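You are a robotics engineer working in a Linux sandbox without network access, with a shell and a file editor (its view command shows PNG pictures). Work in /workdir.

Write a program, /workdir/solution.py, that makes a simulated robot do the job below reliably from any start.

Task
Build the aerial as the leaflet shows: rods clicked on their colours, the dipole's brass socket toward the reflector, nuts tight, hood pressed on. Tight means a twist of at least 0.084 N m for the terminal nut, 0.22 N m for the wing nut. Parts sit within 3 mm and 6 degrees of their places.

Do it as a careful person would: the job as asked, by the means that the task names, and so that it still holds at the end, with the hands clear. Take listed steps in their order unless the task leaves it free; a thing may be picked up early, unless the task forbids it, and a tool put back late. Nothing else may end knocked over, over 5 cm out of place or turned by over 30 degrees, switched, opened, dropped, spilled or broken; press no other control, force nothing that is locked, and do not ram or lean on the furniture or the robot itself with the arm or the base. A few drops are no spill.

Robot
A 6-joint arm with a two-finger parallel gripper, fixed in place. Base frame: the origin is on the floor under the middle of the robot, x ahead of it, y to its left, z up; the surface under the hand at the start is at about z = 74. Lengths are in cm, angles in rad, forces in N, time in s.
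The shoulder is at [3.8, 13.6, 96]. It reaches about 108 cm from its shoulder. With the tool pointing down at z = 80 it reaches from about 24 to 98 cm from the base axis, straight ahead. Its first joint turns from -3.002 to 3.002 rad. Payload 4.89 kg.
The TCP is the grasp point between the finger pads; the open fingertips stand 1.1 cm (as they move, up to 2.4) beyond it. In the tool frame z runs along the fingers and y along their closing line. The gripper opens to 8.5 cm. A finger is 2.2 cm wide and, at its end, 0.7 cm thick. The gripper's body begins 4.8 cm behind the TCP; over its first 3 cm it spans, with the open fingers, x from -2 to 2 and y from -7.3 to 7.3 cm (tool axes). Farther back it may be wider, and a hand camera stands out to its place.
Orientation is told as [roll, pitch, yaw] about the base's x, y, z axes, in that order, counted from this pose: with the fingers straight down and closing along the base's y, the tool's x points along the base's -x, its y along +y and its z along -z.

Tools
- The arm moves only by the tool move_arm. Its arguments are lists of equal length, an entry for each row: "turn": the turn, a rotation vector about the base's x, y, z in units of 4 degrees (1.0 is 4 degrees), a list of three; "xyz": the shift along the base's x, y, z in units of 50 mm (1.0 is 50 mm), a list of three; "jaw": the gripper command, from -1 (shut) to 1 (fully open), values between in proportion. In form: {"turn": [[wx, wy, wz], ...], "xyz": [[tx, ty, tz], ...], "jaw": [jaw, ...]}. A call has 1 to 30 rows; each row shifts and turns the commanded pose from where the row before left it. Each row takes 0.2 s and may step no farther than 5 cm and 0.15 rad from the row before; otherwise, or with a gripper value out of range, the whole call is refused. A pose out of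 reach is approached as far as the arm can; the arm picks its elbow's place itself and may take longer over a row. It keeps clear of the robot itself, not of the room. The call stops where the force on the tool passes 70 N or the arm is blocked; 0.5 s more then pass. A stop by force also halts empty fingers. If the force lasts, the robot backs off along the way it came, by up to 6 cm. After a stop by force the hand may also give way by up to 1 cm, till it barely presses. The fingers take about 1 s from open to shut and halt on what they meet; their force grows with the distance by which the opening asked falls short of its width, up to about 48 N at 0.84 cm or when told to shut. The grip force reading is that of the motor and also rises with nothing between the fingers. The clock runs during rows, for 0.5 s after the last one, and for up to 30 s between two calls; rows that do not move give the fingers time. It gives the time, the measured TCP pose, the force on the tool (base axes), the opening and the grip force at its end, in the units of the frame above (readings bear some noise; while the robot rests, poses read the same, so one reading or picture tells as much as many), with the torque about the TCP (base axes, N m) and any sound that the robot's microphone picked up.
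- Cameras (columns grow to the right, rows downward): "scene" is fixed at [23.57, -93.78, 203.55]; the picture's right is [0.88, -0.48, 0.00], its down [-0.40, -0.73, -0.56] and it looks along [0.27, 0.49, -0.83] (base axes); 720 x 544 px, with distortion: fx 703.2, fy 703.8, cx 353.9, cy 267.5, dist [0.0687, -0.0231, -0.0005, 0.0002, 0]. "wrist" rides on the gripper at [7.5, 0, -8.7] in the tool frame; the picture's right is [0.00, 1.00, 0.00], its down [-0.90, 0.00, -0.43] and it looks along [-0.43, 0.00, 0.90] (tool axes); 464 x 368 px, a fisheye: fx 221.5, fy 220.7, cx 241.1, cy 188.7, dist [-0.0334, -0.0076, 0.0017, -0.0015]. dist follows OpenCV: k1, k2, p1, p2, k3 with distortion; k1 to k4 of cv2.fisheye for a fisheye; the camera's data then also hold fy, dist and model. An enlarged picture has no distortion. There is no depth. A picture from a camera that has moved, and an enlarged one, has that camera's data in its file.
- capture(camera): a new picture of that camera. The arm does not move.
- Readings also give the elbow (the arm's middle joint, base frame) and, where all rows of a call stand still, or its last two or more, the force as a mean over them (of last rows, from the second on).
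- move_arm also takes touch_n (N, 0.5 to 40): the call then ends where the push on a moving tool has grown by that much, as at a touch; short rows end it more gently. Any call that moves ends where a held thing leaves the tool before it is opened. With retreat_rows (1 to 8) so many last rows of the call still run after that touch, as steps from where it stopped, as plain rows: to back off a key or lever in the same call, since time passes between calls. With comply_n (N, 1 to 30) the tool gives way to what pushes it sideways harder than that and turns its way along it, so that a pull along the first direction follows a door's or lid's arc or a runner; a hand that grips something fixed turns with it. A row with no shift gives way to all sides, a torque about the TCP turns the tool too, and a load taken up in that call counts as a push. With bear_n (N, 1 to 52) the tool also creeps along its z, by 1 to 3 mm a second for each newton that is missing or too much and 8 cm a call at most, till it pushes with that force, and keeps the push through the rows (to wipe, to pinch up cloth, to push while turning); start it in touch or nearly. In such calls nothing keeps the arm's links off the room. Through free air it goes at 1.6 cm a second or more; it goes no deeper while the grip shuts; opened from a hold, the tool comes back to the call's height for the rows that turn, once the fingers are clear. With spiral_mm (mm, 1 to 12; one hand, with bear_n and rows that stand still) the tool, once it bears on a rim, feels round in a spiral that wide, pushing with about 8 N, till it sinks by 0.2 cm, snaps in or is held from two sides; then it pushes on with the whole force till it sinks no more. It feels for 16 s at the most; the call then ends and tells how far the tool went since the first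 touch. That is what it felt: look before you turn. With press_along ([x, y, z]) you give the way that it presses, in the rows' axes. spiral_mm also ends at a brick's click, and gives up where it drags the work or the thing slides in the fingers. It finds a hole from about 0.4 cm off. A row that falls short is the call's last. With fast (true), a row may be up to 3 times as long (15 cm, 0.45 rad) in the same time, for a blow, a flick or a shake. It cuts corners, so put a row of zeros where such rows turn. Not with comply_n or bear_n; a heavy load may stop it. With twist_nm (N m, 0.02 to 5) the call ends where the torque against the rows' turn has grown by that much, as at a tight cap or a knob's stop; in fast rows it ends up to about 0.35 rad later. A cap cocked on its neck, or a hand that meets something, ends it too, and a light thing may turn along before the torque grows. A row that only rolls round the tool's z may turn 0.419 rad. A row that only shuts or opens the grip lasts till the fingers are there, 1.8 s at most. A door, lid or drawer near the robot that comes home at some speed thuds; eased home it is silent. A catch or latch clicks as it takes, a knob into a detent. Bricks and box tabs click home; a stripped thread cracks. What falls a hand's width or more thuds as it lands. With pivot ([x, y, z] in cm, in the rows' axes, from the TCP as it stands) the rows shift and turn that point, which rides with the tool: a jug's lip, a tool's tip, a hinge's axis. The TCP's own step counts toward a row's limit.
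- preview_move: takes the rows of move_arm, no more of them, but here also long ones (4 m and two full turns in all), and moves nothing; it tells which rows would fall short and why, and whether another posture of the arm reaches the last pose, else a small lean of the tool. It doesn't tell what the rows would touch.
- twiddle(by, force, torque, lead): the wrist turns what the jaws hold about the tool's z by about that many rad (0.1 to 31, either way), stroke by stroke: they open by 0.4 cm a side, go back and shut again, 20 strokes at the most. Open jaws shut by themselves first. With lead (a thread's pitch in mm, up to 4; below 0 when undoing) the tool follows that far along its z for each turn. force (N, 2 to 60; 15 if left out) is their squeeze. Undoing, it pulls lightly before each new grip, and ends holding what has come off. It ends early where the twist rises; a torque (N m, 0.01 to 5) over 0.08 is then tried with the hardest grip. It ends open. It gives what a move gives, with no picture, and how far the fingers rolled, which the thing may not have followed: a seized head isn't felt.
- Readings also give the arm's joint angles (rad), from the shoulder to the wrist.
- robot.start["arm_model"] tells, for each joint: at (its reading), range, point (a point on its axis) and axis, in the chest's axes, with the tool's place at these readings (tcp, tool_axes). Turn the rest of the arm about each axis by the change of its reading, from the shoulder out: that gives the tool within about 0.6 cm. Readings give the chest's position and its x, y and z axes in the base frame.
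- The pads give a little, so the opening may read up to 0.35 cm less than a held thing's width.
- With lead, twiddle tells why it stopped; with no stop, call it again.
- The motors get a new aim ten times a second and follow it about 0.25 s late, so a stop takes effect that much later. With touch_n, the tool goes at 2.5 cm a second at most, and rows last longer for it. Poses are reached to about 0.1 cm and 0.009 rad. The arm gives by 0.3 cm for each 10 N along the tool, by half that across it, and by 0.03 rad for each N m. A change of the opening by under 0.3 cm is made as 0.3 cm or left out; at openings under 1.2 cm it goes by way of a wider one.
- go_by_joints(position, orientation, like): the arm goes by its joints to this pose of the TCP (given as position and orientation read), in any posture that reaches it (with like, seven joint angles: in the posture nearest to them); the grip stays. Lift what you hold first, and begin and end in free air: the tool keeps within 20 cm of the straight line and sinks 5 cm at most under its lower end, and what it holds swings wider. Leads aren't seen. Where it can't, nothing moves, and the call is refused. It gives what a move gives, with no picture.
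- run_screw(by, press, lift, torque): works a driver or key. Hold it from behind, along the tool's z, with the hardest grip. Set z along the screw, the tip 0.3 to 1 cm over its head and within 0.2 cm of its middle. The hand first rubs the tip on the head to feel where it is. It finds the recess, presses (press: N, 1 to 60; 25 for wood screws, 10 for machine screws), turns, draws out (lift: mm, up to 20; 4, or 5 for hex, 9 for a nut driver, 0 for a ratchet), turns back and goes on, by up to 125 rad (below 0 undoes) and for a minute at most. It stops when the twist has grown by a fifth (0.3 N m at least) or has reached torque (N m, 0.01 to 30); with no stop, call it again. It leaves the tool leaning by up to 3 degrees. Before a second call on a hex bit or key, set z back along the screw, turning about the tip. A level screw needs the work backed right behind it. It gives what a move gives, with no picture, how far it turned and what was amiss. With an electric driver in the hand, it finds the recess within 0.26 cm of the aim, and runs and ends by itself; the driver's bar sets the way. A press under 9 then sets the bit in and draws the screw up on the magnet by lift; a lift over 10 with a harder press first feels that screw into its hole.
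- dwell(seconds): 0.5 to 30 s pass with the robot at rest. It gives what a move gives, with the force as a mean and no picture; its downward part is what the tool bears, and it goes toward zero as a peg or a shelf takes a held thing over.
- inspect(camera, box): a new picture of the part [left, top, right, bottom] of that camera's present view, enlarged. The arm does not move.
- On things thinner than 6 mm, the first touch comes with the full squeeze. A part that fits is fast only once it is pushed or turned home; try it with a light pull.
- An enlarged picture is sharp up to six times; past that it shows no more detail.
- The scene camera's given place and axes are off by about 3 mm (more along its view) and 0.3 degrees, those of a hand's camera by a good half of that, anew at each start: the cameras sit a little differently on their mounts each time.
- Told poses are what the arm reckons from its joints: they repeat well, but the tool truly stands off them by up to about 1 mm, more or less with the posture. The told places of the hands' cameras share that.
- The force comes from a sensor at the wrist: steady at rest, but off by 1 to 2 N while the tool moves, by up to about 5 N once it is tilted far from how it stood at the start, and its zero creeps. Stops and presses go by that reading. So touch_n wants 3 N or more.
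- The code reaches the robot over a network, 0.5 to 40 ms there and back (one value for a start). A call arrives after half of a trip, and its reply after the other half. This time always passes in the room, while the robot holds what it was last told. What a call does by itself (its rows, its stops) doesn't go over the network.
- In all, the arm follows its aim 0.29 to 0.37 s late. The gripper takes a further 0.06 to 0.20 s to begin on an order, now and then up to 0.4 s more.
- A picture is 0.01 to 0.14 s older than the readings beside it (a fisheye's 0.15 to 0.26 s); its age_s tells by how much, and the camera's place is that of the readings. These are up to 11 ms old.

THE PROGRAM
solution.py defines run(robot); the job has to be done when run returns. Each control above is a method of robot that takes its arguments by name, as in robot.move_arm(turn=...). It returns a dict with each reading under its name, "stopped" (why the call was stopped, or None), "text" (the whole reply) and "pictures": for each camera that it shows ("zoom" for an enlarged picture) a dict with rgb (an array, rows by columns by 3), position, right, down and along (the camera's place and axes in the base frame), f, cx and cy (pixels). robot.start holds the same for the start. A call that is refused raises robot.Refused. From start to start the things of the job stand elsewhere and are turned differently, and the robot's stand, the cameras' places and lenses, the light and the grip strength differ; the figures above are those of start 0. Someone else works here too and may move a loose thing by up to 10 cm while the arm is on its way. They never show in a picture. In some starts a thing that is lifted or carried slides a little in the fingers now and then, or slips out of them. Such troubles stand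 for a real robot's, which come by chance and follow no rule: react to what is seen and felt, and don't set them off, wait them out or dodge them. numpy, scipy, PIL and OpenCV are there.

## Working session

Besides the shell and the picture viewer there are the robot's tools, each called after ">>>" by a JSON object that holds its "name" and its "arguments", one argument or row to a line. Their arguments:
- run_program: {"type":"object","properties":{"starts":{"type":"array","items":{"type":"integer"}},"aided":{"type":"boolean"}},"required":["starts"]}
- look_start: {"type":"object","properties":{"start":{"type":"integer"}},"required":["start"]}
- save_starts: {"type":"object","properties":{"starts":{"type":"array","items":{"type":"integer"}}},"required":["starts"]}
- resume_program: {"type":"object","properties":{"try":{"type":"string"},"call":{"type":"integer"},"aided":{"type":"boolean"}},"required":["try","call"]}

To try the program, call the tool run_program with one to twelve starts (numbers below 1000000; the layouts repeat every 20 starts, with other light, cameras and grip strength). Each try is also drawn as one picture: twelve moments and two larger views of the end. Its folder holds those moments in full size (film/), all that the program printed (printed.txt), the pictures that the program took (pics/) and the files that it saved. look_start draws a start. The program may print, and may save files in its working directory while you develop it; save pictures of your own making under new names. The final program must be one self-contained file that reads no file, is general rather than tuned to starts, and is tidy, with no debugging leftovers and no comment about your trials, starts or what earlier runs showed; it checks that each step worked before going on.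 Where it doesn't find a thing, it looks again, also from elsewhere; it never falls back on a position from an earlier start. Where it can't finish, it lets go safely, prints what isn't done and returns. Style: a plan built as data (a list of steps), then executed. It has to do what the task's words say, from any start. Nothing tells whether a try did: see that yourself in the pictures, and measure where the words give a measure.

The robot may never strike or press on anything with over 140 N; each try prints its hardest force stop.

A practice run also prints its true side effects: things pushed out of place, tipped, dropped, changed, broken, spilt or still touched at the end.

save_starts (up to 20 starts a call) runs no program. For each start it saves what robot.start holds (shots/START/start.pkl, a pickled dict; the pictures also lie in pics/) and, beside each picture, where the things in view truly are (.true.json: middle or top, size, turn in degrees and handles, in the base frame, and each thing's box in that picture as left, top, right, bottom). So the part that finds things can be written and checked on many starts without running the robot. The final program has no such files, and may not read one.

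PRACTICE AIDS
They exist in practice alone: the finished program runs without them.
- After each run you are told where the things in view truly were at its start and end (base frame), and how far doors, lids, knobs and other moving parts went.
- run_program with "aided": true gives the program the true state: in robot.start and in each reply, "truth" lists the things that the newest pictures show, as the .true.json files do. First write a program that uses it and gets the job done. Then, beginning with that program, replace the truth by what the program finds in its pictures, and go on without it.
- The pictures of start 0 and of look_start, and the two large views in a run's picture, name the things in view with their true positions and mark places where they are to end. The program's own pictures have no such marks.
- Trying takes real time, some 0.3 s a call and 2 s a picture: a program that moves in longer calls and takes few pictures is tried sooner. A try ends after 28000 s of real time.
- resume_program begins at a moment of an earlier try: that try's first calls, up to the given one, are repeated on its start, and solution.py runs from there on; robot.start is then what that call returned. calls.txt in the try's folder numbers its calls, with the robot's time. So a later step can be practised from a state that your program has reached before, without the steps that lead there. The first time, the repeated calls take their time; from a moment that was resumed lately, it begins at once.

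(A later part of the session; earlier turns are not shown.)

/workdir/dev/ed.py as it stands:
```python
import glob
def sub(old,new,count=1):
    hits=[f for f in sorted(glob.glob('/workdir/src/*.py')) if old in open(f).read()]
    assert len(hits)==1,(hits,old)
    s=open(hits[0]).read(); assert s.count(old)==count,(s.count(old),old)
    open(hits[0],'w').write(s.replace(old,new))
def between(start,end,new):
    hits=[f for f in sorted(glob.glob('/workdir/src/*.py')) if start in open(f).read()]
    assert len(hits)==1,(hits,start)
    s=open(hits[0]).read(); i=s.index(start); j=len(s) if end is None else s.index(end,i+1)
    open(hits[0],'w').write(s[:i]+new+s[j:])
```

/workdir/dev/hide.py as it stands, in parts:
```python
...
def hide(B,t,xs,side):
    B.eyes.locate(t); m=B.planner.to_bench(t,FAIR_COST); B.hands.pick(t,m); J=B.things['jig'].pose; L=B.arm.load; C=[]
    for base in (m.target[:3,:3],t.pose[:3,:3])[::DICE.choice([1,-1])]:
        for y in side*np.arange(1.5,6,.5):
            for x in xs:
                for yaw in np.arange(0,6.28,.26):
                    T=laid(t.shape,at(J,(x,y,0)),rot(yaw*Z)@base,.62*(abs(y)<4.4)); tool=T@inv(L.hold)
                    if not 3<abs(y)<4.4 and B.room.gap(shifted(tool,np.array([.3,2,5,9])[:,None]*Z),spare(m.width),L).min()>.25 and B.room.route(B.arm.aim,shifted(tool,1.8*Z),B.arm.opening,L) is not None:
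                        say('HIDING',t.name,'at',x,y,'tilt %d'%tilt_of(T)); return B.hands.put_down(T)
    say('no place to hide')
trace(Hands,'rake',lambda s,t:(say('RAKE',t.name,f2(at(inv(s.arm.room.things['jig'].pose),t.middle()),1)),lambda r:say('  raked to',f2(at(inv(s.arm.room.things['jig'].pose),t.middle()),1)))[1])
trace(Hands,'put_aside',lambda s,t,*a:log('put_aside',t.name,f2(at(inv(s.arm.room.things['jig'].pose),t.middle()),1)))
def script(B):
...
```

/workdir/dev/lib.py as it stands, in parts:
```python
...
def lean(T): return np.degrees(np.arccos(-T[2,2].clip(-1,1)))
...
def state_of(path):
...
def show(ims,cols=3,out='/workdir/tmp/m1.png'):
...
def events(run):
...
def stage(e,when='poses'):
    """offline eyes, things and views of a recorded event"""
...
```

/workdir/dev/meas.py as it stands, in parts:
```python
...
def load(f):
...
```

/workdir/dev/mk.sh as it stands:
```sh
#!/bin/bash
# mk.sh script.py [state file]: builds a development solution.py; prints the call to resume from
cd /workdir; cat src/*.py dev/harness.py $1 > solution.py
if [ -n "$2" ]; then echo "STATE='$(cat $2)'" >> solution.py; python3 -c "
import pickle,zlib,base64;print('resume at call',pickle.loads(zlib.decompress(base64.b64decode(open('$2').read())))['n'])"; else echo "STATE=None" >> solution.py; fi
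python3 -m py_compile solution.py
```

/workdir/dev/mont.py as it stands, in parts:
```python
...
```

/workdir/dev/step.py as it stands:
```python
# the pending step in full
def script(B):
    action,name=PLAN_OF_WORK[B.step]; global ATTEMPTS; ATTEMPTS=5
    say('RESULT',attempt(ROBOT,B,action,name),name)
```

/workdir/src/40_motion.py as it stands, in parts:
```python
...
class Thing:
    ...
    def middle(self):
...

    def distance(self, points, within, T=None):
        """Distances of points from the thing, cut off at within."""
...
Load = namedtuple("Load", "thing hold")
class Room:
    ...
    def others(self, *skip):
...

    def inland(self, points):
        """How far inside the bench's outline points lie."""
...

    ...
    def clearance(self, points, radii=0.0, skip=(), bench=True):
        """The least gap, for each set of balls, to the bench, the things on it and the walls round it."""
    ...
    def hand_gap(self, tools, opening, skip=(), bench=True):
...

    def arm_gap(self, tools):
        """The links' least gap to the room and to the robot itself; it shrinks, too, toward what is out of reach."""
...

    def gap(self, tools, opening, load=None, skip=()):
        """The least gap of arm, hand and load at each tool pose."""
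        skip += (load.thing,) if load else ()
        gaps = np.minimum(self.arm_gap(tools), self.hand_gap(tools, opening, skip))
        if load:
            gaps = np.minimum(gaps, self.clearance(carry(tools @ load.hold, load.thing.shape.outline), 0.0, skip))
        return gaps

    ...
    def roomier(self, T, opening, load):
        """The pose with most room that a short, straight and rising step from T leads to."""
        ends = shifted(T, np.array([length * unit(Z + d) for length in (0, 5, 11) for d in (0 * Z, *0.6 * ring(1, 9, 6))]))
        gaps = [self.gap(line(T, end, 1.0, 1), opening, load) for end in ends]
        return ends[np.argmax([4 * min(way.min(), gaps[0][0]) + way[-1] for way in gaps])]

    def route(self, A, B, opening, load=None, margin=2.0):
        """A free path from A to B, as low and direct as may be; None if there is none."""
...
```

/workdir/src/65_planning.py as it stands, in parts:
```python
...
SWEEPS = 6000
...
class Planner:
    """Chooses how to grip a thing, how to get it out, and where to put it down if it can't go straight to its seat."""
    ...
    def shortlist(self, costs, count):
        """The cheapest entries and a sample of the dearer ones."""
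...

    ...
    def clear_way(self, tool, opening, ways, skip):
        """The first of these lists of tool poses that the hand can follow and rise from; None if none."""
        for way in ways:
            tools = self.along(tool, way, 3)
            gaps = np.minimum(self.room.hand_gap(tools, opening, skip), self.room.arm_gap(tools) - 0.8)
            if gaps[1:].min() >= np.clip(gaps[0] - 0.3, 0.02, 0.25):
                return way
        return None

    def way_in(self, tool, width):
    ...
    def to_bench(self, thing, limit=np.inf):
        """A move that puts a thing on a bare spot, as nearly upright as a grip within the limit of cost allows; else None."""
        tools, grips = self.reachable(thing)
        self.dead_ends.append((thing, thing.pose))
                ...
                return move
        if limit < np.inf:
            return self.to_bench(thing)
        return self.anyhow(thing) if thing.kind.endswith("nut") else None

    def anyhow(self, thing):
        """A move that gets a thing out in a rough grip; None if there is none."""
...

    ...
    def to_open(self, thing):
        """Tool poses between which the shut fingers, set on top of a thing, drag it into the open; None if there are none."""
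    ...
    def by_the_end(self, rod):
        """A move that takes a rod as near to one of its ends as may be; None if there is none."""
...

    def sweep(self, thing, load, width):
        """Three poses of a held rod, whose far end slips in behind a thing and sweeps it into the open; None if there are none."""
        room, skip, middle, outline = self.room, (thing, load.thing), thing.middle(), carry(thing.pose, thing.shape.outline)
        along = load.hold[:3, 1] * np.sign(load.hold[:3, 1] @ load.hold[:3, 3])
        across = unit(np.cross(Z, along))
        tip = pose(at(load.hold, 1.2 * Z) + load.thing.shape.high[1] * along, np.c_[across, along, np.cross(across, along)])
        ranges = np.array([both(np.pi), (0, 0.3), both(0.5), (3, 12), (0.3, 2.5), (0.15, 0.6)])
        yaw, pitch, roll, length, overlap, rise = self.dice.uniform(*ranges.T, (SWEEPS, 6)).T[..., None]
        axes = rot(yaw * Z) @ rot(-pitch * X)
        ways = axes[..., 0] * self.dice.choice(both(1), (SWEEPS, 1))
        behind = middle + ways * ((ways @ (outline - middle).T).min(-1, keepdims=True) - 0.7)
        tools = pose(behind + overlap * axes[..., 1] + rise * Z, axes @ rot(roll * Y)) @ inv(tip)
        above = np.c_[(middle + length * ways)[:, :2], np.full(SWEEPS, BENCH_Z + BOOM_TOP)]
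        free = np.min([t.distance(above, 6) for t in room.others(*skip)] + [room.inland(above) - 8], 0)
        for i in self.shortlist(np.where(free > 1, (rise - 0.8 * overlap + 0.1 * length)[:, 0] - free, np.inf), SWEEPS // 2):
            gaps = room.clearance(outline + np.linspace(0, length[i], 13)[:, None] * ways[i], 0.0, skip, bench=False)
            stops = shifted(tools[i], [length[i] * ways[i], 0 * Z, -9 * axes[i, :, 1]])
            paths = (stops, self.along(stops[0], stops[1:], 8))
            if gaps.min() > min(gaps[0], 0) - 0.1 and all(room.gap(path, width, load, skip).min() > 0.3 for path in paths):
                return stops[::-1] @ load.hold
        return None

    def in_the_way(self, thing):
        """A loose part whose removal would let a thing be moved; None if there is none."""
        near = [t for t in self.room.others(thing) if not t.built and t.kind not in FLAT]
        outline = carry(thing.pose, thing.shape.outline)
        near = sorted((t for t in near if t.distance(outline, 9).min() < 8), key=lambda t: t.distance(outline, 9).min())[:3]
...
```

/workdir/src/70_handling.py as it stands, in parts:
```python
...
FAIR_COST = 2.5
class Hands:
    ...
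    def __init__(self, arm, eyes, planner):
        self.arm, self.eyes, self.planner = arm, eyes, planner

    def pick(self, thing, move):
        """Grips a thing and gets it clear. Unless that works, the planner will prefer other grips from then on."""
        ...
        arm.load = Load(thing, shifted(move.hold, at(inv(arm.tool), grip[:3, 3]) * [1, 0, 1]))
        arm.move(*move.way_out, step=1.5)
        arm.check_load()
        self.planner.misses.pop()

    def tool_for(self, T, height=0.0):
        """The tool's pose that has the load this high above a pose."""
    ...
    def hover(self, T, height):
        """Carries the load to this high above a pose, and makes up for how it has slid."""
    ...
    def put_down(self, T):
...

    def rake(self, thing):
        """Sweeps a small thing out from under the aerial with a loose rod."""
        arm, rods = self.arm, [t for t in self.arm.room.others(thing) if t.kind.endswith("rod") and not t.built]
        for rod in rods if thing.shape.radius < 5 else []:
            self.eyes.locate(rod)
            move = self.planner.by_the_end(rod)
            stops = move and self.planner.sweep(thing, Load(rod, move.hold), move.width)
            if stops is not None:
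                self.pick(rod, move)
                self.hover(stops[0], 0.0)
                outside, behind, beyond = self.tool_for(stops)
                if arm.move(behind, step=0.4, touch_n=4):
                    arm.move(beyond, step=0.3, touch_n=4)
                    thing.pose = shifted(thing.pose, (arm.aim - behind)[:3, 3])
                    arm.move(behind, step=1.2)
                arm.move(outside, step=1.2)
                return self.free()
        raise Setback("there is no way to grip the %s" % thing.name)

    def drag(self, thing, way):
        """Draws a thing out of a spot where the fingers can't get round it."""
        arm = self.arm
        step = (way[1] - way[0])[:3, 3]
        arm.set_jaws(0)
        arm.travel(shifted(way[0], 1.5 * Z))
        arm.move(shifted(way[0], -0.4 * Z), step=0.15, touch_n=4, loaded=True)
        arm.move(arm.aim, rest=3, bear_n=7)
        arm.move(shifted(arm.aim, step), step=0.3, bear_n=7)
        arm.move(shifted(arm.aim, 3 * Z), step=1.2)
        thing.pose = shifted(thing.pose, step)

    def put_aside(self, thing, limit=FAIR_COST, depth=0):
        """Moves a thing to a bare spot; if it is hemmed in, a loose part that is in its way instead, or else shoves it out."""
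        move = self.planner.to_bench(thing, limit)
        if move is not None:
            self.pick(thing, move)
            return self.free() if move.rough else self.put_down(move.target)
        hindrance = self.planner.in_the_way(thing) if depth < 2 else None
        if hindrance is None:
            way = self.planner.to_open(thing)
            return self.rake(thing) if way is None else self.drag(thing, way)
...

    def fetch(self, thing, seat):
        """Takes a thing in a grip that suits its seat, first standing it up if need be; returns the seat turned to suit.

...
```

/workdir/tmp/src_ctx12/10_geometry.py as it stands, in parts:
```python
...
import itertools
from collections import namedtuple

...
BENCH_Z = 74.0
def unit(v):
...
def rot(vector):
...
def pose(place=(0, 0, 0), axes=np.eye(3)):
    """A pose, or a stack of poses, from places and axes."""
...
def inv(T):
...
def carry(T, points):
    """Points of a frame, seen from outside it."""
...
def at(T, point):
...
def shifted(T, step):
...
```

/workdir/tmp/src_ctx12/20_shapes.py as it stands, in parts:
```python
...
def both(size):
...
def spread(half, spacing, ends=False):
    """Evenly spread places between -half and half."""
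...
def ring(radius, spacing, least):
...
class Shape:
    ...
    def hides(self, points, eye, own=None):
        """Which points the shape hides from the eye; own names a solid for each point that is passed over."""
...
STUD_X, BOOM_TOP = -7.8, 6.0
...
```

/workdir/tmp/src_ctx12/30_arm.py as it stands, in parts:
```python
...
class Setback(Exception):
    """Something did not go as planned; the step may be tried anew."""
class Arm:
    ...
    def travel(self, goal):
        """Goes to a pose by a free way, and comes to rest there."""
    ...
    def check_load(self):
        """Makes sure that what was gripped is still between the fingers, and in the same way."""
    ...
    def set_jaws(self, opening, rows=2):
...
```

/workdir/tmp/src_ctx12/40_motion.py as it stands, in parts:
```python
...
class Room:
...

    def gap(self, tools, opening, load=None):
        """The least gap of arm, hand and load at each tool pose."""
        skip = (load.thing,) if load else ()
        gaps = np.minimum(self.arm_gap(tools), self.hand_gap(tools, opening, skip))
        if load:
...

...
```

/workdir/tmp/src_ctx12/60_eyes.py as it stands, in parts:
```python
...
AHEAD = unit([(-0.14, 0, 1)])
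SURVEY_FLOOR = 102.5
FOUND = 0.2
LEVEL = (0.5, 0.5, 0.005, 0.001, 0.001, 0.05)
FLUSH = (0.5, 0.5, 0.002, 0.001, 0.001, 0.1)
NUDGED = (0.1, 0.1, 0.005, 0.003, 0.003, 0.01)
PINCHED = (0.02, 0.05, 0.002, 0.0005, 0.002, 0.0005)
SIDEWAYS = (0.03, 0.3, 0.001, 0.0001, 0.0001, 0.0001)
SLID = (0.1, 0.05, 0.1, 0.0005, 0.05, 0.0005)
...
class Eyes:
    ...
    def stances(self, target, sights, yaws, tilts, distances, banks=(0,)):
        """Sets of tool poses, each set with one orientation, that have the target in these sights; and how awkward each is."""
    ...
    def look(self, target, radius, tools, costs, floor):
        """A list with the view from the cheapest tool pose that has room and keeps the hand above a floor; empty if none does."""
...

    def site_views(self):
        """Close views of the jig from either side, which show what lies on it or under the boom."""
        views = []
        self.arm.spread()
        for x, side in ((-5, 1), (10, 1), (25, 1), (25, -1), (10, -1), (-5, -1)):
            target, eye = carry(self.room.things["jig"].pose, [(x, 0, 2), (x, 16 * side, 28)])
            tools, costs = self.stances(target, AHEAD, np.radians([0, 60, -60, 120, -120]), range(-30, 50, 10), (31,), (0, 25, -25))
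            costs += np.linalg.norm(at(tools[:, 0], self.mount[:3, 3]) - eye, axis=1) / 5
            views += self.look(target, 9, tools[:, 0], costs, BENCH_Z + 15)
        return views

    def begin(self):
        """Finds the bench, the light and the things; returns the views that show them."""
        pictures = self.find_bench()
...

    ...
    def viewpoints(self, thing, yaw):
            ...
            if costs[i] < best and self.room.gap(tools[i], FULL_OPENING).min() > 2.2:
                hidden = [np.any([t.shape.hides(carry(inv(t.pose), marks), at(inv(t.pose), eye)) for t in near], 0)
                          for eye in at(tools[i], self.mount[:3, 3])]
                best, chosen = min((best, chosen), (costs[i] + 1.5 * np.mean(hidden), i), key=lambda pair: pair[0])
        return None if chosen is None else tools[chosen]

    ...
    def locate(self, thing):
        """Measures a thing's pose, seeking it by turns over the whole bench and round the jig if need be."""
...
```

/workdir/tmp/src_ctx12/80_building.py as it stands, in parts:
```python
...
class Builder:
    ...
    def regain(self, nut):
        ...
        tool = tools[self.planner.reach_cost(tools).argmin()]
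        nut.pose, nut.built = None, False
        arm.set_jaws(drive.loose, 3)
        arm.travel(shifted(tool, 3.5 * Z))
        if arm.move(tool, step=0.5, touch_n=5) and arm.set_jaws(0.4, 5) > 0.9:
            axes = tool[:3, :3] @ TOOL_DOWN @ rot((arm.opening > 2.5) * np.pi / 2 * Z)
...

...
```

```bash
cd /workdir && grep -l "bear_n': 7" runs/*/log.txt; cat > tmp/e1.py <<'E'
exec(open('/workdir/dev/ed.py').read())
sub("from collections import namedtuple","from collections import deque, namedtuple")
# ways in and out must be open to the sky
sub('''            gaps = np.minimum(self.room.hand_gap(tools, opening, skip), self.room.arm_gap(tools) - 0.8)
            if gaps[1:].min() >= np.clip(gaps[0] - 0.3, 0.02, 0.25):
                return way
''','''            gaps = np.minimum(self.room.hand_gap(tools, opening, skip), self.room.arm_gap(tools) - 0.8)
            least, aloft = np.clip(gaps[0] - 0.3, 0.02, 0.25), shifted(way[-1], np.arange(4, 11)[:, None] * Z)
            if gaps[1:].min() >= least and self.room.hand_gap(aloft, opening, skip).min() >= least:
                return way
''')
sub('''        if limit < np.inf:
            return self.to_bench(thing)
        return self.anyhow(thing) if thing.kind.endswith("nut") else None
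''','''        return self.to_bench(thing) if limit < np.inf else None
''')
sub('''        ends = shifted(T, np.array([length * unit(Z + d) for length in (0, 5, 11) for d in (0 * Z, *0.6 * ring(1, 9, 6))]))
''','''        slopes = [0 * Z, *0.6 * ring(1, 9, 6), *2.5 * ring(1, 9, 12)]
        ends = shifted(T, np.array([0 * Z] + [length * unit(Z + d) for length in (5, 11) for d in slopes]))
''')
sub('''        arm.move(*move.way_out, step=1.5)
        arm.check_load()
''','''        for T in move.way_out:
            if not arm.move(T, step=1.5):
                arm.move(T, step=0.5, touch_n=10)
        arm.check_load()
''')
sub('''        nut.pose, nut.built = None, False
        arm.set_jaws(drive.loose, 3)
''','''        nut.pose, nut.built = None, False
        arm.spread()
        arm.set_jaws(drive.loose, 3)
''')
sub('''        self.arm, self.eyes, self.planner = arm, eyes, planner
''','''        self.arm, self.eyes, self.planner = arm, eyes, planner
        self.resorts = deque([self.rake, self.snatch, self.drag])
''')
between('''    def rake(self, thing):''','''    def fetch(self, thing, seat):''','''    def rake(self, thing):
        """Sweeps a small thing into the open with a loose rod; tells whether there was a way to."""
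        arm, rods = self.arm, [t for t in self.arm.room.others(thing) if t.kind.endswith("rod") and not t.built]
        for rod in rods if thing.shape.radius < 5 else []:
            self.eyes.locate(rod)
            move = self.planner.by_the_end(rod) if thing.pose is not None else None
            stops = move and self.planner.sweep(thing, Load(rod, move.hold), move.width)
            if stops is not None:
                self.pick(rod, move)
                self.hover(stops[0], 0.0)
                outside, behind, beyond = self.tool_for(stops)
                if arm.move(behind, step=0.4, touch_n=4):
                    arm.move(beyond, step=0.3, touch_n=4)
                    thing.pose = shifted(thing.pose, (arm.aim - behind)[:3, 3])
                    arm.move(behind, step=1.2)
                arm.move(outside, step=1.2)
                self.free()
                return True
        return False

    def snatch(self, thing):
        """Gets a nut out in a rough grip; tells whether there was a way to."""
        move = self.planner.anyhow(thing) if thing.kind.endswith("nut") else None
        if move is not None:
            self.pick(thing, move)
            self.free()
        return move is not None

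    def drag(self, thing):
        """Draws a thing into the open under the shut fingers; tells whether there was a way to."""
        arm, way = self.arm, self.planner.to_open(thing)
        if way is not None:
            step = (way[1] - way[0])[:3, 3]
            arm.set_jaws(0)
            arm.travel(shifted(way[0], 1.5 * Z))
            arm.move(shifted(way[0], -0.4 * Z), step=0.15, touch_n=4, loaded=True)
            arm.move(arm.aim, rest=3, bear_n=7)
            arm.move(shifted(arm.aim, step), step=0.3, bear_n=7)
            arm.move(shifted(arm.aim, 3 * Z), step=1.2)
            thing.pose = shifted(thing.pose, step)
        return way is not None

    def dislodge(self, thing):
        """Gets a thing out of a spot where no proper grip reaches it. A resort that fails comes last from then on."""
        for _ in range(len(self.resorts)):
            self.resorts.rotate(-1)
            if thing.pose is None or self.resorts[-1](thing):
                return self.resorts.rotate(1)
        raise Setback("there is no way to grip the %s" % thing.name)

    def put_aside(self, thing, limit=FAIR_COST, depth=0):
        """Moves a thing to a bare spot; if it is hemmed in, a loose part that is in its way instead, or else dislodges it."""
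        move = self.planner.to_bench(thing, limit)
        if move is not None:
            self.pick(thing, move)
            return self.put_down(move.target)
        hindrance = self.planner.in_the_way(thing) if depth < 2 else None
        if hindrance is None:
            return self.dislodge(thing)
        self.eyes.locate(hindrance)
        return self.put_aside(hindrance, limit, depth + 1)

''')
sub('''    def gap(self, tools, opening, load=None, skip=()):
        """The least gap of arm, hand and load at each tool pose."""
        skip += (load.thing,) if load else ()
''','''    def gap(self, tools, opening, load=None):
        """The least gap of arm, hand and load at each tool pose."""
        skip = (load.thing,) if load else ()
''')
between('''    def sweep(self, thing, load, width):''','''    def in_the_way(self, thing):''','''    def sweep(self, thing, load, width):
        """Three poses of a held rod, whose far end slips in behind a thing and sweeps it into the open; None if there are none."""
        room, shape, skip = self.room, load.thing.shape, (thing, load.thing)
        along = load.hold[:3, 1] * np.sign(load.hold[:3, 1] @ load.hold[:3, 3])
        across = unit(np.cross(Z, along))
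        tip = pose(at(load.hold, 1.2 * Z) + shape.high[1] * along, np.c_[across, along, np.cross(across, along)])
        outline = carry(thing.pose, thing.shape.outline)
        foot = np.r_[thing.middle()[:2], outline[:, 2].min()]
        ranges = np.array([both(np.pi), (0, 0.3), both(0.5), (3, 12), (0.3, 2.5), (0.55, 1.2)])
        yaw, pitch, roll, length, overlap, height = self.dice.uniform(*ranges.T, (SWEEPS, 6)).T[..., None]
        axes = rot(yaw * Z) @ rot(-pitch * X)
        ways = axes[..., 0] * self.dice.choice(both(1), (SWEEPS, 1))
        behind = foot + ways * ((ways @ (outline - foot).T).min(-1, keepdims=True) - 0.7)
        tools = pose(behind + overlap * axes[..., 1] + height * Z, axes @ rot(roll * Y)) @ inv(tip)
        above = foot + length * ways + BOOM_TOP * Z
        free = np.min([t.distance(above, 6) for t in room.others(*skip)] + [room.inland(above) - 8], 0)
        for i in self.shortlist(np.where(free > 1, (height - 0.8 * overlap + 0.1 * length)[:, 0] - free, np.inf), SWEEPS):
            gaps = room.clearance(outline + np.linspace(0, length[i], 13)[:, None] * ways[i], 0.0, skip, bench=False)
            stops = shifted(tools[i], [length[i] * ways[i], 0 * Z, -9 * axes[i, :, 1]])
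            if gaps.min() > min(gaps[0], 0) - 0.1 and all(
                    room.clearance(carry(path @ load.hold, shape.outline), 0.0, skip).min() > 0.15 and room.gap(path, width).min() > 0.4
                    for path in (stops, self.along(stops[0], stops[1:], 8))):
                return stops[::-1] @ load.hold
        return None

''')
E
python3 tmp/e1.py
cat > dev/t73.py <<'E'
# sweeps at a recorded study: t73.py run:call
exec(open('/workdir/dev/lib.py').read())
np.set_printoptions(precision=1,suppress=True,linewidth=200)
for a in sys.argv[1:]:
    run,n=a.split(':'); run='runs/'+run; n=int(n)
    e=[e for e in events(run) if e['what']=='study' and e['shots'] and e['shots'][0][0]<=n<=e['shots'][-1][0]+1][0]
    E,TH,V=stage(dict(e,files=[]),'after'); room=E.room; room.linkage.__dict__.update(state_of(run+'/state_00.txt')['link']); t=TH[e['name']]; J=TH['jig'].pose; p=at(inv(J),t.middle()); P=Planner(room)
    print(a,t.name,p,(inv(J)@t.pose)[:3,2],[(x.name,at(inv(J),x.middle())[:2]) for x in room.others(t) if not x.built and np.linalg.norm(x.middle()-t.middle())<30])
    for rod in [x for x in room.others(t) if x.kind.endswith('rod') and not x.built][:3]:
        t0=time.time(); m=P.by_the_end(rod); s=m and P.sweep(t,Load(rod,m.hold),m.width)
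        print('  ',rod.name,*(('lean %d'%lean(s[1]@inv(m.hold)),'hand',(inv(J)@s[1]@inv(m.hold))[:3,3],'to',(p+(s[2]-s[1])[:3,3]@J[:3,:3])[:2]) if s is not None else ('none',m is not None)),'%.0fs'%(time.time()-t0),flush=True)
E
timeout 500 python3 dev/t73.py 068_start1001:712 068_start1001:650 068_start1000:209 068_start1002:238 068_start1003:590
```

```text
runs/041_start68/log.txt
runs/042_start75/log.txt
runs/045_start88/log.txt
runs/050_start107/log.txt
runs/054_start107/log.txt
runs/054_start108/log.txt
runs/054_start112/log.txt
068_start1001:712 second nut [ 0.7 -4.4  0.6] [-0.1 -1.  -0. ] [('long batten', array([-27.7,  -3.9]))]
   red rod lean 17 hand [14.1 -8.7  4.4] to [ -3.2 -12. ] 6s
   orange rod lean 13 hand [5.4 7.3 6.1] to [ 8.2 -8.6] 1s
   yellow rod lean 3 hand [12.5 -8.6  3.8] to [ -4.4 -14. ] 4s
068_start1001:650 second nut [-1.2 -2.   1.5] [-0. -0.  1.] [('long batten', array([-27.7,  -3.9]))]
   red rod lean 12 hand [  6.  -12.5   6.1] to [8.  5.5] 1s
   orange rod lean 12 hand [4.8 9.4 6. ] to [ 7.5 -7.7] 1s
   yellow rod lean 6 hand [5.1 9.  5.7] to [ 7.4 -8.3] 1s
068_start1000:209 wing nut [-8.8  5.4  0.6] [-0.5  0.7 -0.5] [('long batten', array([-26.7,   4.9])), ('yellow rod', array([-0.3,  8.9])), ('green rod', array([-25.5,  -4. ])), ('blue rod', array([-23. , -14.3])), ('balun', array([15.9,  7. ]))]
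   red rod lean 6 hand [-13.5  -5.8   5.2] to [-14.    8.5] 0s
   orange rod lean 18 hand [-11.9  -5.7   4. ] to [-12.8   7. ] 1s
   yellow rod lean 1 hand [-15.4  10.7   3.4] to [-1.9  9.9] 4s
068_start1002:238 wing nut [-7.8 -4.5  0.5] [ 0.4  0.8 -0.5] [('long batten', array([-23.7,  -5.3])), ('orange rod', array([-19.7, -16.5])), ('yellow rod', array([-29. ,  13.3])), ('green rod', array([  3.9, -16.4])), ('second nut', array([14.9, -9.5]))]
   red rod lean 16 hand [-15.  -15.6   6.7] to [ 3.2 -8.6] 1s
   orange rod lean 7 hand [-16.4 -14.8   4.7] to [ 0.3 -9.1] 1s
   yellow rod lean 8 hand [-16.7 -13.3   6.3] to [-0.8 -9. ] 1s
068_start1003:590 second nut [-0.3 -4.4  0.6] [0. 1. 0.] [('long batten', array([-25.9, -13.4])), ('red rod', array([ 10.1, -16.4])), ('orange rod', array([ 25.1, -16.3])), ('blue rod', array([ -4.9, -16.5]))]
   red rod none True 6s
   orange rod none True 6s
   yellow rod lean 18 hand [  1.4 -16.5   6.6] to [-11.7  -4.4] 4s
```

```bash
cd /workdir && cat > tmp/e1.py <<'E'
exec(open('/workdir/dev/ed.py').read())
between('''        for i in self.shortlist(np.where(free > 1, (height''','''    def in_the_way(self, thing):''','''
        def roomy(path):
            return (room.clearance(carry(path @ load.hold, shape.outline), 0.0, skip).min() > 0.15
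                    and np.minimum(room.hand_gap(path, width, skip), room.arm_gap(path)).min() > 0.4)

        for i in self.shortlist(np.where(free > 1, (height - 0.8 * overlap + 0.1 * length)[:, 0] - free, np.inf), SWEEPS):
            gaps = room.clearance(outline + np.linspace(0, length[i], 13)[:, None] * ways[i], 0.0, skip, bench=False)
            stops = shifted(tools[i], [length[i] * ways[i], 0 * Z, -9 * axes[i, :, 1]])
            if gaps.min() > min(gaps[0], 0) - 0.1 and roomy(stops) and roomy(self.along(stops[0], stops[1:], 8)):
                return stops[::-1] @ load.hold
        return None

''')
E
python3 tmp/e1.py; timeout 200 python3 dev/t73.py 068_start1003:590; sed -i "s/^trace(Hands,'put_aside'/trace(Hands,'snatch',lambda s,t:say('SNATCH',t.name)); trace(Hands,'drag',lambda s,t:say('DRAG',t.name))\ntrace(Hands,'put_aside'/; s/'at',x,y,/'at %.1f %.1f'%(x,y),/" dev/hide.py; dev/mk.sh dev/hide.py
```

```text
068_start1003:590 second nut [-0.3 -4.4  0.6] [0. 1. 0.] [('long batten', array([-25.9, -13.4])), ('red rod', array([ 10.1, -16.4])), ('orange rod', array([ 25.1, -16.3])), ('blue rod', array([ -4.9, -16.5]))]
   red rod none True 6s
   orange rod none True 6s
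   yellow rod lean 18 hand [  1.4 -16.5   6.6] to [-11.7  -4.4] 4s
```

>>> {"name": "run_program", "arguments": {
  "starts": [1000,1002,1004,1005]
}}

```text
start 1000: the program ran to its end; ended at 1359 s after 871 calls; force stops 0; side effects: none; picture: runs/069_start1000/film.png
truly, at the start (base frame, cm): reflector bar middle [51.2, -50.8, 75.0], turned -173.0 degrees; balun board middle [73.3, -10.9, 74.6], turned -63.0 degrees; wing nut middle [55.7, -36.3, 74.7], turned 161.0 degrees; folded dipole middle [53.4, -20.0, 76.1], turned -129.0 degrees; terminal nut middle [80.7, -59.1, 74.6], turned -151.0 degrees; terminal nut middle [70.7, -28.9, 74.6], turned -158.0 degrees; weather hood middle [66.8, -51.0, 76.1], turned 162.0 degrees; director rod middle [73.0, 49.0, 75.0], turned 93.0 degrees; director rod middle [77.2, 43.6, 75.0], turned 49.0 degrees; director rod middle [73.6, 6.1, 75.0], turned 92.0 degrees; director rod middle [62.2, 30.6, 75.0], turned 163.0 degrees; director rod middle [53.7, 5.4, 75.0], turned 56.0 degrees
truly, at the end (base frame, cm): reflector bar middle [66.3, 12.8, 79.8], turned -90.0 degrees; balun board middle [66.3, 5.0, 82.7], turned -90.0 degrees; wing nut middle [66.3, 12.8, 81.7], turned 80.0 degrees; folded dipole middle [66.3, 5.5, 81.0], turned -90.0 degrees; terminal nut middle [68.4, 5.0, 83.1], turned -5.0 degrees; terminal nut middle [64.2, 5.0, 83.1], turned 166.0 degrees; weather hood middle [66.8, -51.0, 76.1], turned 162.0 degrees; director rod middle [49.0, -8.0, 75.0], turned -15.0 degrees; director rod middle [77.2, 43.6, 75.0], turned 49.0 degrees; director rod middle [55.0, 24.9, 75.0], turned -105.0 degrees; director rod middle [62.2, 30.6, 75.0], turned 163.0 degrees; director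 rod middle [58.1, 51.6, 75.5], turned 168.0 degrees; long batten middle [71.2, 31.8, 75.2], turned -82.0 degrees; leaflet middle [96.2, -9.2, 87.3], turned -80.0 degrees; short batten middle [62.8, -35.0, 75.2], turned -90.0 degrees
 139 HIDING wing nut at -8.3 4.5 tilt 90
 176 RAKE wing nut [-8.1 4.5 0.7]
 203   raked to [-13.6 8.1 0.7]
 212 RAKE wing nut [-13.1 7.5 0.7]
 239   raked to [-15.1 14.2 0.8]
 395 HIDING first nut at -0.8 3.0 tilt 89
 419 HIDING second nut at -1.4 -2.5 tilt 84
 421 SETBACK the second nut slipped out of the fingers op [1.19, 1.19, 0.32, 0.32]
 457 HIDING second nut at -1.4 -2.5 tilt 89
 528 RAKE first nut [-1.1 3.0 1.3]
 556   raked to [6.2 -5.4 1.2]
 684 RAKE second nut [-1.4 -2.4 1.2]
 700 SETBACK there is no free way op [1.57, 0.81, 0.81, 0.81]
screw_on, second nut: there is no free way
 714 SNATCH second nut
 714 DRAG second nut
 714 RAKE second nut [-1.5 -2.4 1.3]
 742   raked to [7.0 5.6 1.3]
 871 BUILT

start 1002: the program ran to its end; ended at 1637 s after 1032 calls; force stops 0; side effects: none; picture: runs/069_start1002/film.png
truly, at the start (base frame, cm): reflector bar middle [43.0, -41.6, 75.0], turned -178.0 degrees; balun board middle [86.3, -29.4, 74.6], turned -153.0 degrees; wing nut middle [47.5, -22.8, 74.7], turned 133.0 degrees; folded dipole middle [62.4, -31.6, 76.1], turned 40.0 degrees; terminal nut middle [49.4, -29.5, 74.6], turned -51.0 degrees; terminal nut middle [51.7, -10.0, 74.6], turned 105.0 degrees; weather hood middle [61.4, -55.3, 75.4], turned 109.0 degrees; director rod middle [46.5, 13.1, 75.0], turned -90.0 degrees; director rod middle [44.7, 24.5, 75.0], turned -93.0 degrees; director rod middle [62.1, 18.4, 75.0], turned 147.0 degrees; director rod middle [54.1, 3.3, 75.0],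 turned -151.0 degrees; director rod middle [61.8, 45.3, 75.0], turned -125.0 degrees; leaflet middle [84.4, 4.0, 87.3], turned -84.0 degrees; short batten middle [56.2, -35.2, 75.2], turned -93.0 degrees
truly, at the end (base frame, cm): reflector bar middle [61.3, 12.7, 79.8], turned -90.0 degrees; balun board middle [61.3, 4.9, 82.7], turned -90.0 degrees; wing nut middle [61.3, 12.8, 81.7], turned -17.0 degrees; folded dipole middle [61.3, 5.5, 81.0], turned -90.0 degrees; terminal nut middle [63.4, 5.0, 83.1], turned -103.0 degrees; terminal nut middle [59.2, 5.0, 83.1], turned -107.0 degrees; weather hood middle [61.4, -55.3, 75.4], turned 109.0 degrees; director rod middle [47.8, 46.0, 75.5], turned 165.0 degrees; director rod middle [74.5, -34.9, 75.0], turned -105.0 degrees; director rod middle [61.4, 26.7, 75.0], turned -127.0 degrees; director rod middle [43.2, -0.1, 75.0], turned -179.0 degrees; director rod middle [61.8, 45.3, 75.0], turned -125.0 degrees; leaflet middle [84.4, 4.0, 87.3], turned -84.0 degrees; long batten middle [55.8, 28.6, 75.2], turned -87.0 degrees; short batten middle [56.2, -35.2, 75.2], turned -93.0 degrees
 118 SETBACK the yellow rod slipped out of the fingers op [2.56, 2.56, 1.6, 1.6]
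make_room, reflector: the yellow rod slipped out of the fingers
 138 SETBACK the green rod slipped out of the fingers op [None, 2.48, 1.56, 1.56]
make_room, reflector: the green rod slipped out of the fingers
 153 HIDING wing nut at -7.8 -3.0 tilt 28
 200 RAKE wing nut [-9.0 -5.6 0.5]
 227   raked to [-1.0 -7.0 0.5]
 245 RAKE wing nut [-2.7 -6.8 0.6]
 274   raked to [2.0 -6.2 0.6]
 290 SETBACK the fingers did not close on the wing nut as they should op [2.64, 0.8, 2.68, 2.68]
screw_on, wing nut: the fingers did not close on the wing nut as they should
 306 SETBACK the fingers did not close on the wing nut as they should op [2.68, 0.84, 2.68, 2.68]
screw_on, wing nut: the fingers did not close on the wing nut as they should
 323 SETBACK the wing nut slipped out of the fingers op [3.72, 3.72, 2.88, 2.88]
screw_on, wing nut: the wing nut slipped out of the fingers
 462 HIDING first nut at -0.8 3.0 tilt 90
 485 HIDING second nut at -1.2 -2.5 tilt 89
 580 RAKE first nut [-0.9 3.1 1.2]
 597 SETBACK the red rod slipped out of the fingers op [0.8, 0.0, 0.0, 0.0]
screw_on, first nut: the red rod slipped out of the fingers
 607 SNATCH first nut
 607 DRAG first nut
 607 RAKE first nut [-0.9 3.1 1.2]
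 634   raked to [-4.1 9.5 1.1]
 695 SETBACK the first nut slipped out of the fingers op [1.24, 1.24, 0.32, 0.32]
screw_on, first nut: the first nut slipped out of the fingers
 832 RAKE second nut [-1.4 -2.3 1.2]
 848 SETBACK there is no free way op [1.56, 0.8, 0.8, 0.8]
screw_on, second nut: there is no free way
 862 SNATCH second nut
 862 DRAG second nut
 862 RAKE second nut [-1.4 -2.4 1.2]
 890   raked to [7.7 -5.3 1.2]
 908 RAKE second nut [2.4 -4.7 0.6]
 936   raked to [12.6 -6.5 0.6]
1032 BUILT

start 1004: the program ran to its end; ended at 1259 s after 778 calls; force stops 0; side effects: none; picture: runs/069_start1004/film.png
truly, at the start (base frame, cm): reflector bar middle [39.8, -60.2, 75.0], turned 167.0 degrees; balun board middle [65.0, -30.9, 74.6], turned -80.0 degrees; wing nut middle [40.5, -24.6, 74.7], turned 86.0 degrees; folded dipole middle [56.1, -60.1, 76.1], turned 78.0 degrees; terminal nut middle [63.7, -14.6, 74.6], turned -151.0 degrees; terminal nut middle [73.4, -39.0, 74.6], turned 24.0 degrees; weather hood middle [63.0, -22.1, 75.8], turned 123.0 degrees; director rod middle [43.4, 18.4, 75.0], turned -138.0 degrees; director rod middle [53.9, 42.4, 75.0], turned 125.0 degrees; director rod middle [43.9, -13.7, 75.0], turned 175.0 degrees; director rod middle [65.7, 14.5, 75.0], turned 171.0 degrees; director rod middle [37.2, 2.9, 75.0], turned -33.0 degrees
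truly, at the end (base frame, cm): reflector bar middle [56.3, 7.8, 79.8], turned -90.0 degrees; balun board middle [56.3, -0.1, 82.7], turned -90.0 degrees; wing nut middle [56.3, 7.8, 81.7], turned -95.0 degrees; folded dipole middle [56.3, 0.5, 81.0], turned -90.0 degrees; terminal nut middle [54.2, 0.0, 83.1], turned -89.0 degrees; terminal nut middle [58.4, 0.0, 83.1], turned -18.0 degrees; weather hood middle [63.0, -22.1, 75.8], turned 123.0 degrees; director rod middle [73.6, -37.3, 75.0], turned -165.0 degrees; director rod middle [53.9, 42.4, 75.0], turned 125.0 degrees; director rod middle [43.9, -13.7, 75.0], turned 175.0 degrees; director rod middle [72.2, 31.8, 75.5], turned 135.0 degrees; director rod middle [37.2, 2.9, 75.0], turned -33.0 degrees; long batten middle [53.3, 22.7, 75.2], turned -114.0 degrees; leaflet middle [85.9, 2.2, 87.3], turned -83.0 degrees; short batten middle [52.8, -40.0, 75.2], turned -90.0 degrees
 137 HIDING wing nut at -7.8 3.0 tilt 28
 183 RAKE wing nut [-9.1 5.6 0.6]
 210   raked to [-16.1 8.4 0.6]
 360 HIDING first nut at -1.2 2.5 tilt 90
 384 HIDING second nut at 0.3 -2.0 tilt 89
 456 RAKE first nut [-1.4 2.5 1.1]
 484   raked to [7.3 -4.4 1.1]
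 613 RAKE second nut [0.1 -2.0 1.2]
 643   raked to [7.7 -7.6 1.2]
 778 BUILT

start 1005: the program ran to its end; ended at 2061 s after 1356 calls; force stops 0; side effects: none; picture: runs/069_start1005/film.png
truly, at the start (base frame, cm): reflector bar middle [69.0, 24.5, 75.6], turned -67.0 degrees; balun board middle [59.0, 6.6, 74.6], turned 42.0 degrees; wing nut middle [72.7, 0.1, 74.7], turned -92.0 degrees; folded dipole middle [81.5, -12.7, 76.3], turned 96.0 degrees; terminal nut middle [61.0, -9.5, 74.6], turned 165.0 degrees; terminal nut middle [55.6, -2.6, 74.6], turned -134.0 degrees; weather hood middle [77.2, -32.5, 75.4], turned 118.0 degrees; director rod middle [59.9, 35.7, 75.0], turned -113.0 degrees; director rod middle [53.3, 51.1, 75.0], turned -21.0 degrees; director rod middle [86.4, 19.8, 75.0], turned 173.0 degrees; director rod middle [78.9, 53.8, 75.0], turned -62.0 degrees; director rod middle [68.6, 67.8, 75.0], turned 88.0 degrees; long batten middle [60.7, 49.1, 75.2], turned -89.0 degrees
truly, at the end (base frame, cm): reflector bar middle [71.3, 37.8, 79.8], turned -90.0 degrees; balun board middle [71.4, 30.0, 82.7], turned 89.0 degrees; wing nut middle [71.3, 37.8, 81.7], turned -69.0 degrees; folded dipole middle [71.3, 30.5, 81.0], turned -91.0 degrees; terminal nut middle [73.4, 29.9, 83.1], turned -108.0 degrees; terminal nut middle [69.2, 30.0, 83.1], turned 33.0 degrees; weather hood middle [77.2, -32.5, 75.4], turned 118.0 degrees; director rod middle [58.0, -1.0, 75.5], turned 15.0 degrees; director rod middle [55.5, 23.5, 75.0], turned -162.0 degrees; director rod middle [86.4, 19.8, 75.0], turned 173.0 degrees; director rod middle [78.9, 53.8, 75.0], turned -62.0 degrees; director rod middle [68.6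, 67.8, 75.0], turned 88.0 degrees; long batten middle [60.7, 49.1, 75.2], turned -89.0 degrees; leaflet middle [103.3, 24.1, 87.3], turned -87.0 degrees; short batten middle [74.8, -11.0, 75.2], turned -87.0 degrees
 115 HIDING wing nut at -7.8 4.5 tilt 108
 154 RAKE wing nut [-7.6 4.3 0.6]
 192   raked to [-8.7 15.0 0.6]
 342 HIDING first nut at 1.0 2.0 tilt 0
 364 HIDING second nut at 0.6 -3.0 tilt 89
 487 RAKE first nut [0.6 -2.8 1.3]
 516   raked to [9.4 -6.6 1.3]
 534 RAKE first nut [0.8 -5.5 0.6]
 563   raked to [8.7 -7.8 0.6]
 781 SETBACK the second nut is not to be found op [8.53, None, 8.53, None]
screw_on, second nut: the second nut is not to be found
 892 SETBACK the second nut is not to be found op [8.48, None, 8.48, None]
screw_on, second nut: the second nut is not to be found
1007 SETBACK the second nut is not to be found op [8.53, None, 8.53, None]
screw_on, second nut: the second nut is not to be found
1200 RAKE second nut [0.9 1.9 2.1]
1227   raked to [6.6 5.0 2.1]
1356 BUILT
```

```bash
cd /workdir; cp -r src tmp/src_ctx12b; grep -v "move_arm" runs/069_start1005/log.txt | awk '($1>=436 && $1<=490) || ($1>=680 && $1<=1240)' | cut -c1-130
```

```text
 436 study first nut None
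 457 identify missing []
 466 study first nut None
 478 identify missing []
 487 study first nut True [68.5 29.5 75.3] tilt 91 lift 0.64 
 487 put_aside first nut [0.6 -2.8 1.3]
 487 RAKE first nut [0.6 -2.8 1.3]
 696 identify missing []
 705 study second nut None
 717 identify missing ['second nut']
 738 identify missing []
 747 study second nut False
 760 identify missing ['second nut']
 781 identify missing ['second nut']
 781 SETBACK the second nut is not to be found op [8.53, None, 8.53, None]
 808 identify missing []
 817 study second nut False [86.6 20.5 74.9] tilt 62 lift 0.00 
 826 study second nut None
 838 identify missing ['second nut']
 859 identify missing ['second nut']
 871 identify missing ['second nut']
 892 identify missing ['second nut']
 892 SETBACK the second nut is not to be found op [8.48, None, 8.48, None]
 919 identify missing ['second nut']
 931 identify missing ['second nut']
 952 identify missing []
 961 study second nut None
 974 identify missing ['second nut']
 995 identify missing ['second nut']
1007 identify missing ['second nut']
1007 SETBACK the second nut is not to be found op [8.53, None, 8.53, None]
1034 identify missing ['second nut']
1046 identify missing ['second nut']
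1067 identify missing ['second nut']
1079 identify missing ['second nut']
1100 identify missing []
1109 study second nut True [86.3 19.3 74.9] tilt 109 lift 0.00 
1109 put_aside second nut [10.7 15.0 0.9]
1118 study yellow rod True [86.4 19.8 75.1] tilt 88 lift 0.04 
1118 put_aside yellow rod [10.2 15.1 1.1]
1127 study second nut None
1148 identify missing ['second nut']
1161 identify missing ['second nut']
1182 identify missing []
1191 study second nut False [72.9 28.7 76.8] tilt 28 lift 1.76 
1200 study second nut True [73.3 29.2 76.1] tilt 149 lift 1.09 
1200 put_aside second nut [0.9 1.9 2.1]
1200 RAKE second nut [0.9 1.9 2.1]
1209 study red rod True [58.1 -0.8 75.5] tilt 0 lift 0.00 
1209 pick red rod w0.60 lean 9/9 hold [5.51 -0.00 3.78] out [0.0 0.0 3.0] to [58.1 -0.8 75.2] tilt 0
1215   gripped 0.81
1217   in_hand red rod near [-0.06 -0.10 -0.00][-0.0 -0.1 -0.0] 0.52 far [-0.07 -0.10 -0.00][-0.0 -0.6 -0.0] 0.53 
1227   raked to [6.6 5.0 2.1]
1236 study second nut False [77.7 25.0 74.7] tilt 85 lift 0.00 
```

```bash
cd /workdir && cat > dev/t74.py <<'E'
from lib import *
run='/workdir/runs/069_start1005'
ev=[e for e in events(run) if 680<e['n']<720 or 1180<e['n']<1200]
ims=[]
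for e in ev:
    J=e['poses']['jig']; print(e['what'],e['name'],e['n'],[None if T is None else at(inv(J),at(T,(0,0,.85))).round(1) for T in (e['poses']['second nut'],e['after']['second nut'])])
    E,TH,V=stage(e)
    if e['n'] in range(697,700): ims+=[v.rgb[...,::-1] for v in V[1::2]]
    if e['what']=='survey' and len(V)<=6: ims+=[v.rgb[...,::-1] for v in V]
    if e['n']>1192: ims+=[v.rgb[...,::-1] for v in V[1::2]]
show([cv2.resize(i,None,fx=.7,fy=.7) for i in ims],4)
E
timeout 200 python3 dev/t74.py
```

```text
study second nut 698 [array([ 9.1, 15.5,  1.1]), None]
survey None 707 [None, None]
study second nut 1184 [array([0.2, 1.8, 1.1]), array([1.4, 1.5, 2.8])]
study second nut 1193 [array([1.4, 1.5, 2.8]), array([0.9, 1.9, 2.1])]
```

View /workdir/tmp/m1.png

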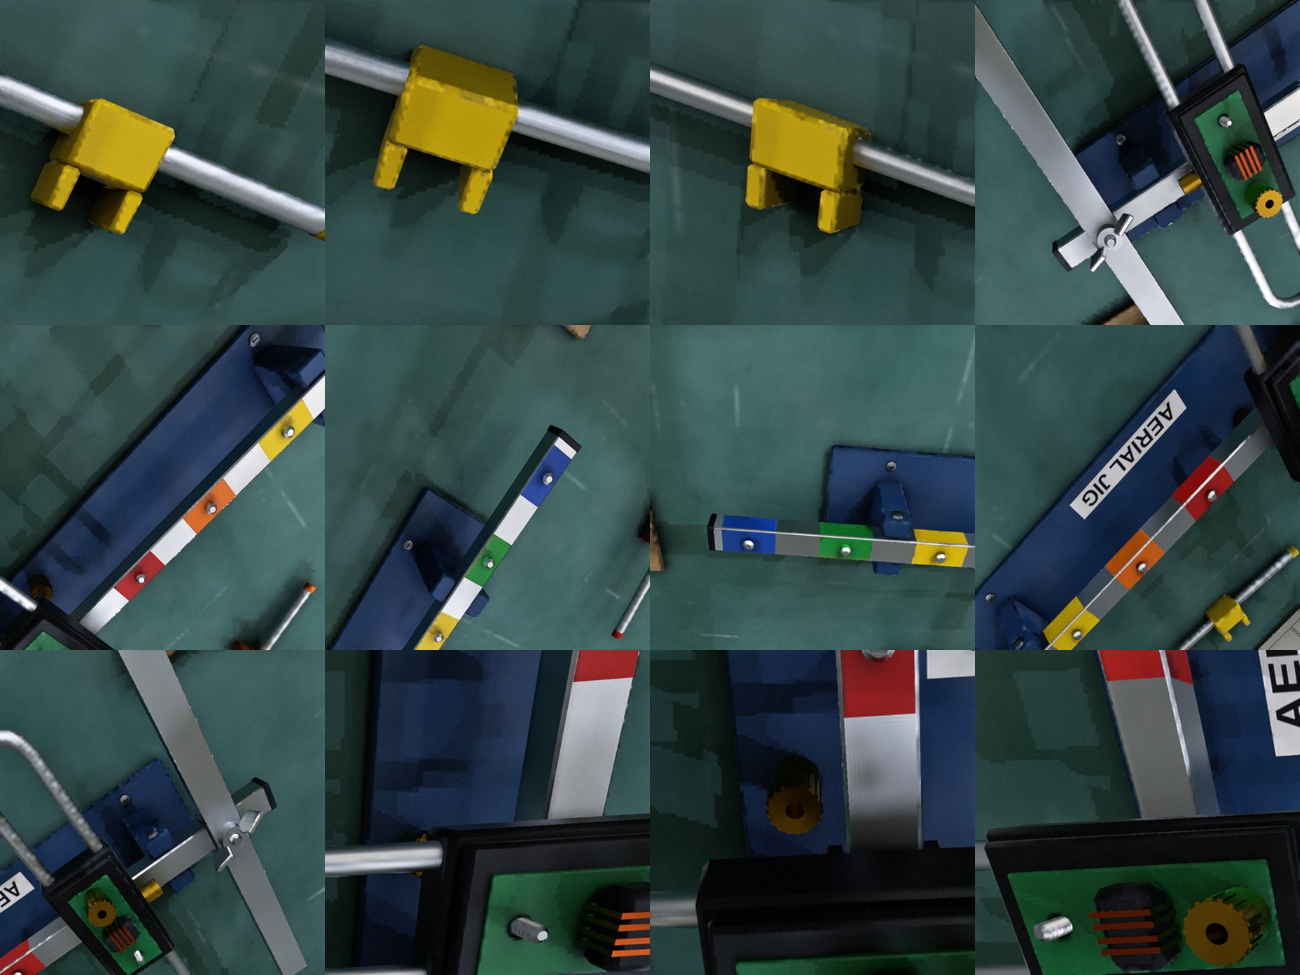

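```bash
cd /workdir && cat > tmp/e1.py <<'E'
exec(open('/workdir/dev/ed.py').read())
between('''    def site_views(self):''','''    def begin(self):''','''    def site_views(self):
        """Close views of the jig from all round, which show what lies on it or under the aerial."""
        views = []
        self.arm.spread()
        for x, along, aside in SITE_VIEWS:
            target, eye = carry(self.room.things["jig"].pose, [(x, 0, 2), (x + along, aside, 28)])
            yaws, banks = np.radians([0, 60, -60, 120, -120]), (0, 20, -20, 35, -35)
            tools, costs = self.stances(target, AHEAD, yaws, range(-30, 50, 10), (31,), banks)
            costs += np.linalg.norm(at(tools[:, 0], self.mount[:3, 3]) - eye, axis=1) / 3
            views += self.look(target, 9, tools[:, 0], costs, BENCH_Z + 15)
        return views

''')
sub('''SURVEY_FLOOR = 102.5
''','''SURVEY_FLOOR = 102.5

# For each view round the jig: the place on the boom that it looks at, and how far along the boom and aside the camera stands.
SITE_VIEWS = [(-4, -18, 7), (-4, 0, 16), (1, 18, 7), (10, 0, 16), (25, 0, 16),
              (25, 0, -16), (10, 0, -16), (1, 18, -7), (-4, 0, -16), (-4, -18, -7)]

''')
sub('''                hidden = [np.any([t.shape.hides(carry(inv(t.pose), marks), at(inv(t.pose), eye)) for t in near], 0)
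                          for eye in at(tools[i], self.mount[:3, 3])]
                best, chosen = min((best, chosen), (costs[i] + 1.5 * np.mean(hidden), i), key=lambda pair: pair[0])
''','''                hidden = np.mean([np.any([t.shape.hides(carry(inv(t.pose), marks), at(inv(t.pose), eye)) for t in near], 0)
                                  for eye in at(tools[i], self.mount[:3, 3])])
                best, chosen = min((best, chosen), (costs[i] + 1.5 * hidden + 3 * hidden ** 2, i), key=lambda pair: pair[0])
''')
sub('''    def sweep(self, thing, load, width):
        """Three poses of a held rod, whose far end slips in behind a thing and sweeps it into the open; None if there are none."""
        room, shape, skip = self.room, load.thing.shape, (thing, load.thing)
''','''    def sweep(self, thing, rod, move):
        """Three poses of a rod taken by a move, in which its far end slips behind a thing and sweeps it into the open; or None."""
        room, shape, skip, load, width = self.room, rod.shape, (thing, rod), Load(rod, move.hold), move.width
''')
sub('''            if gaps.min() > min(gaps[0], 0) - 0.1 and roomy(stops) and roomy(self.along(stops[0], stops[1:], 8)):
''','''            if (gaps.min() > min(gaps[0], 0) - 0.1 and roomy(stops) and roomy(self.along(stops[0], stops[1:], 8))
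                    and room.route(move.way_out[-1], shifted(stops[-1], Z), width, load) is not None):
''')
sub("self.planner.sweep(thing, Load(rod, move.hold), move.width)","self.planner.sweep(thing, rod, move)")
E
python3 tmp/e1.py; sed -i 's/P.sweep(t,Load(rod,m.hold),m.width)/P.sweep(t,rod,m)/' dev/t72.py dev/t73.py; timeout 300 python3 dev/t73.py 069_start1000:684 069_start1002:832; awk '$1>=693 && $1<=702' runs/069_start1000/log.txt | cut -c1-170; cat dev/hide.py | sed -n '/^trace/p' > dev/step2.py; cat dev/step.py >> dev/step2.py; dev/mk.sh dev/step2.py runs/069_start1005/state_07.txt
```

```text
069_start1000:684 second nut [-1.4 -2.4  1.2] [ 0.1 -1.  -0. ] [('long batten', array([-26.7,   4.9])), ('yellow rod', array([-20. , -11.3])), ('green rod', array([-25.5,  -4. ]))]
   red rod lean 12 hand [  6.4 -13.2   6.3] to [6.9 5.4] 2s
   orange rod lean 15 hand [  4.9 -13.9   5.4] to [7.9 4.9] 1s
   yellow rod lean 27 hand [  5.6 -13.2   4. ] to [6.7 5.6] 1s
069_start1002:832 second nut [-1.4 -2.3  1.2] [ 0.1 -1.  -0. ] [('leaflet', array([ 1.1, 23.2])), ('long batten', array([-23.6,  -5.3])), ('yellow rod', array([-21.6,   0.1])), ('green rod', array([  5. , -18.1]))]
   red rod lean 25 hand [ -8.  -14.5   5.6] to [ 7.1 -5.2] 1s
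   orange rod lean 10 hand [  5.6 -12.4   6.3] to [7.3 5.4] 1s
   yellow rod lean 23 hand [  6.5 -11.2   5.8] to [5.  4.5] 1s
 693 study red rod True [49.0 -23.0 75.0] tilt 89 lift -0.00 
 693 pick red rod w0.60 lean 5/5 hold [5.72 -0.90 2.37] out [-0.0 0.0 3.0] to [48.7 -23.0 75.0] tilt 89
 699   gripped 0.81
 700     move_arm {'touch_n': 10} 1 p [48.30 -28.97 79.79] F [1.6 -0.7 0.3] M [0.12 0.21 0.01] op 0.81  
 700 SETBACK there is no free way op [1.57, 0.81, 0.81, 0.81]
resume at call 666
```

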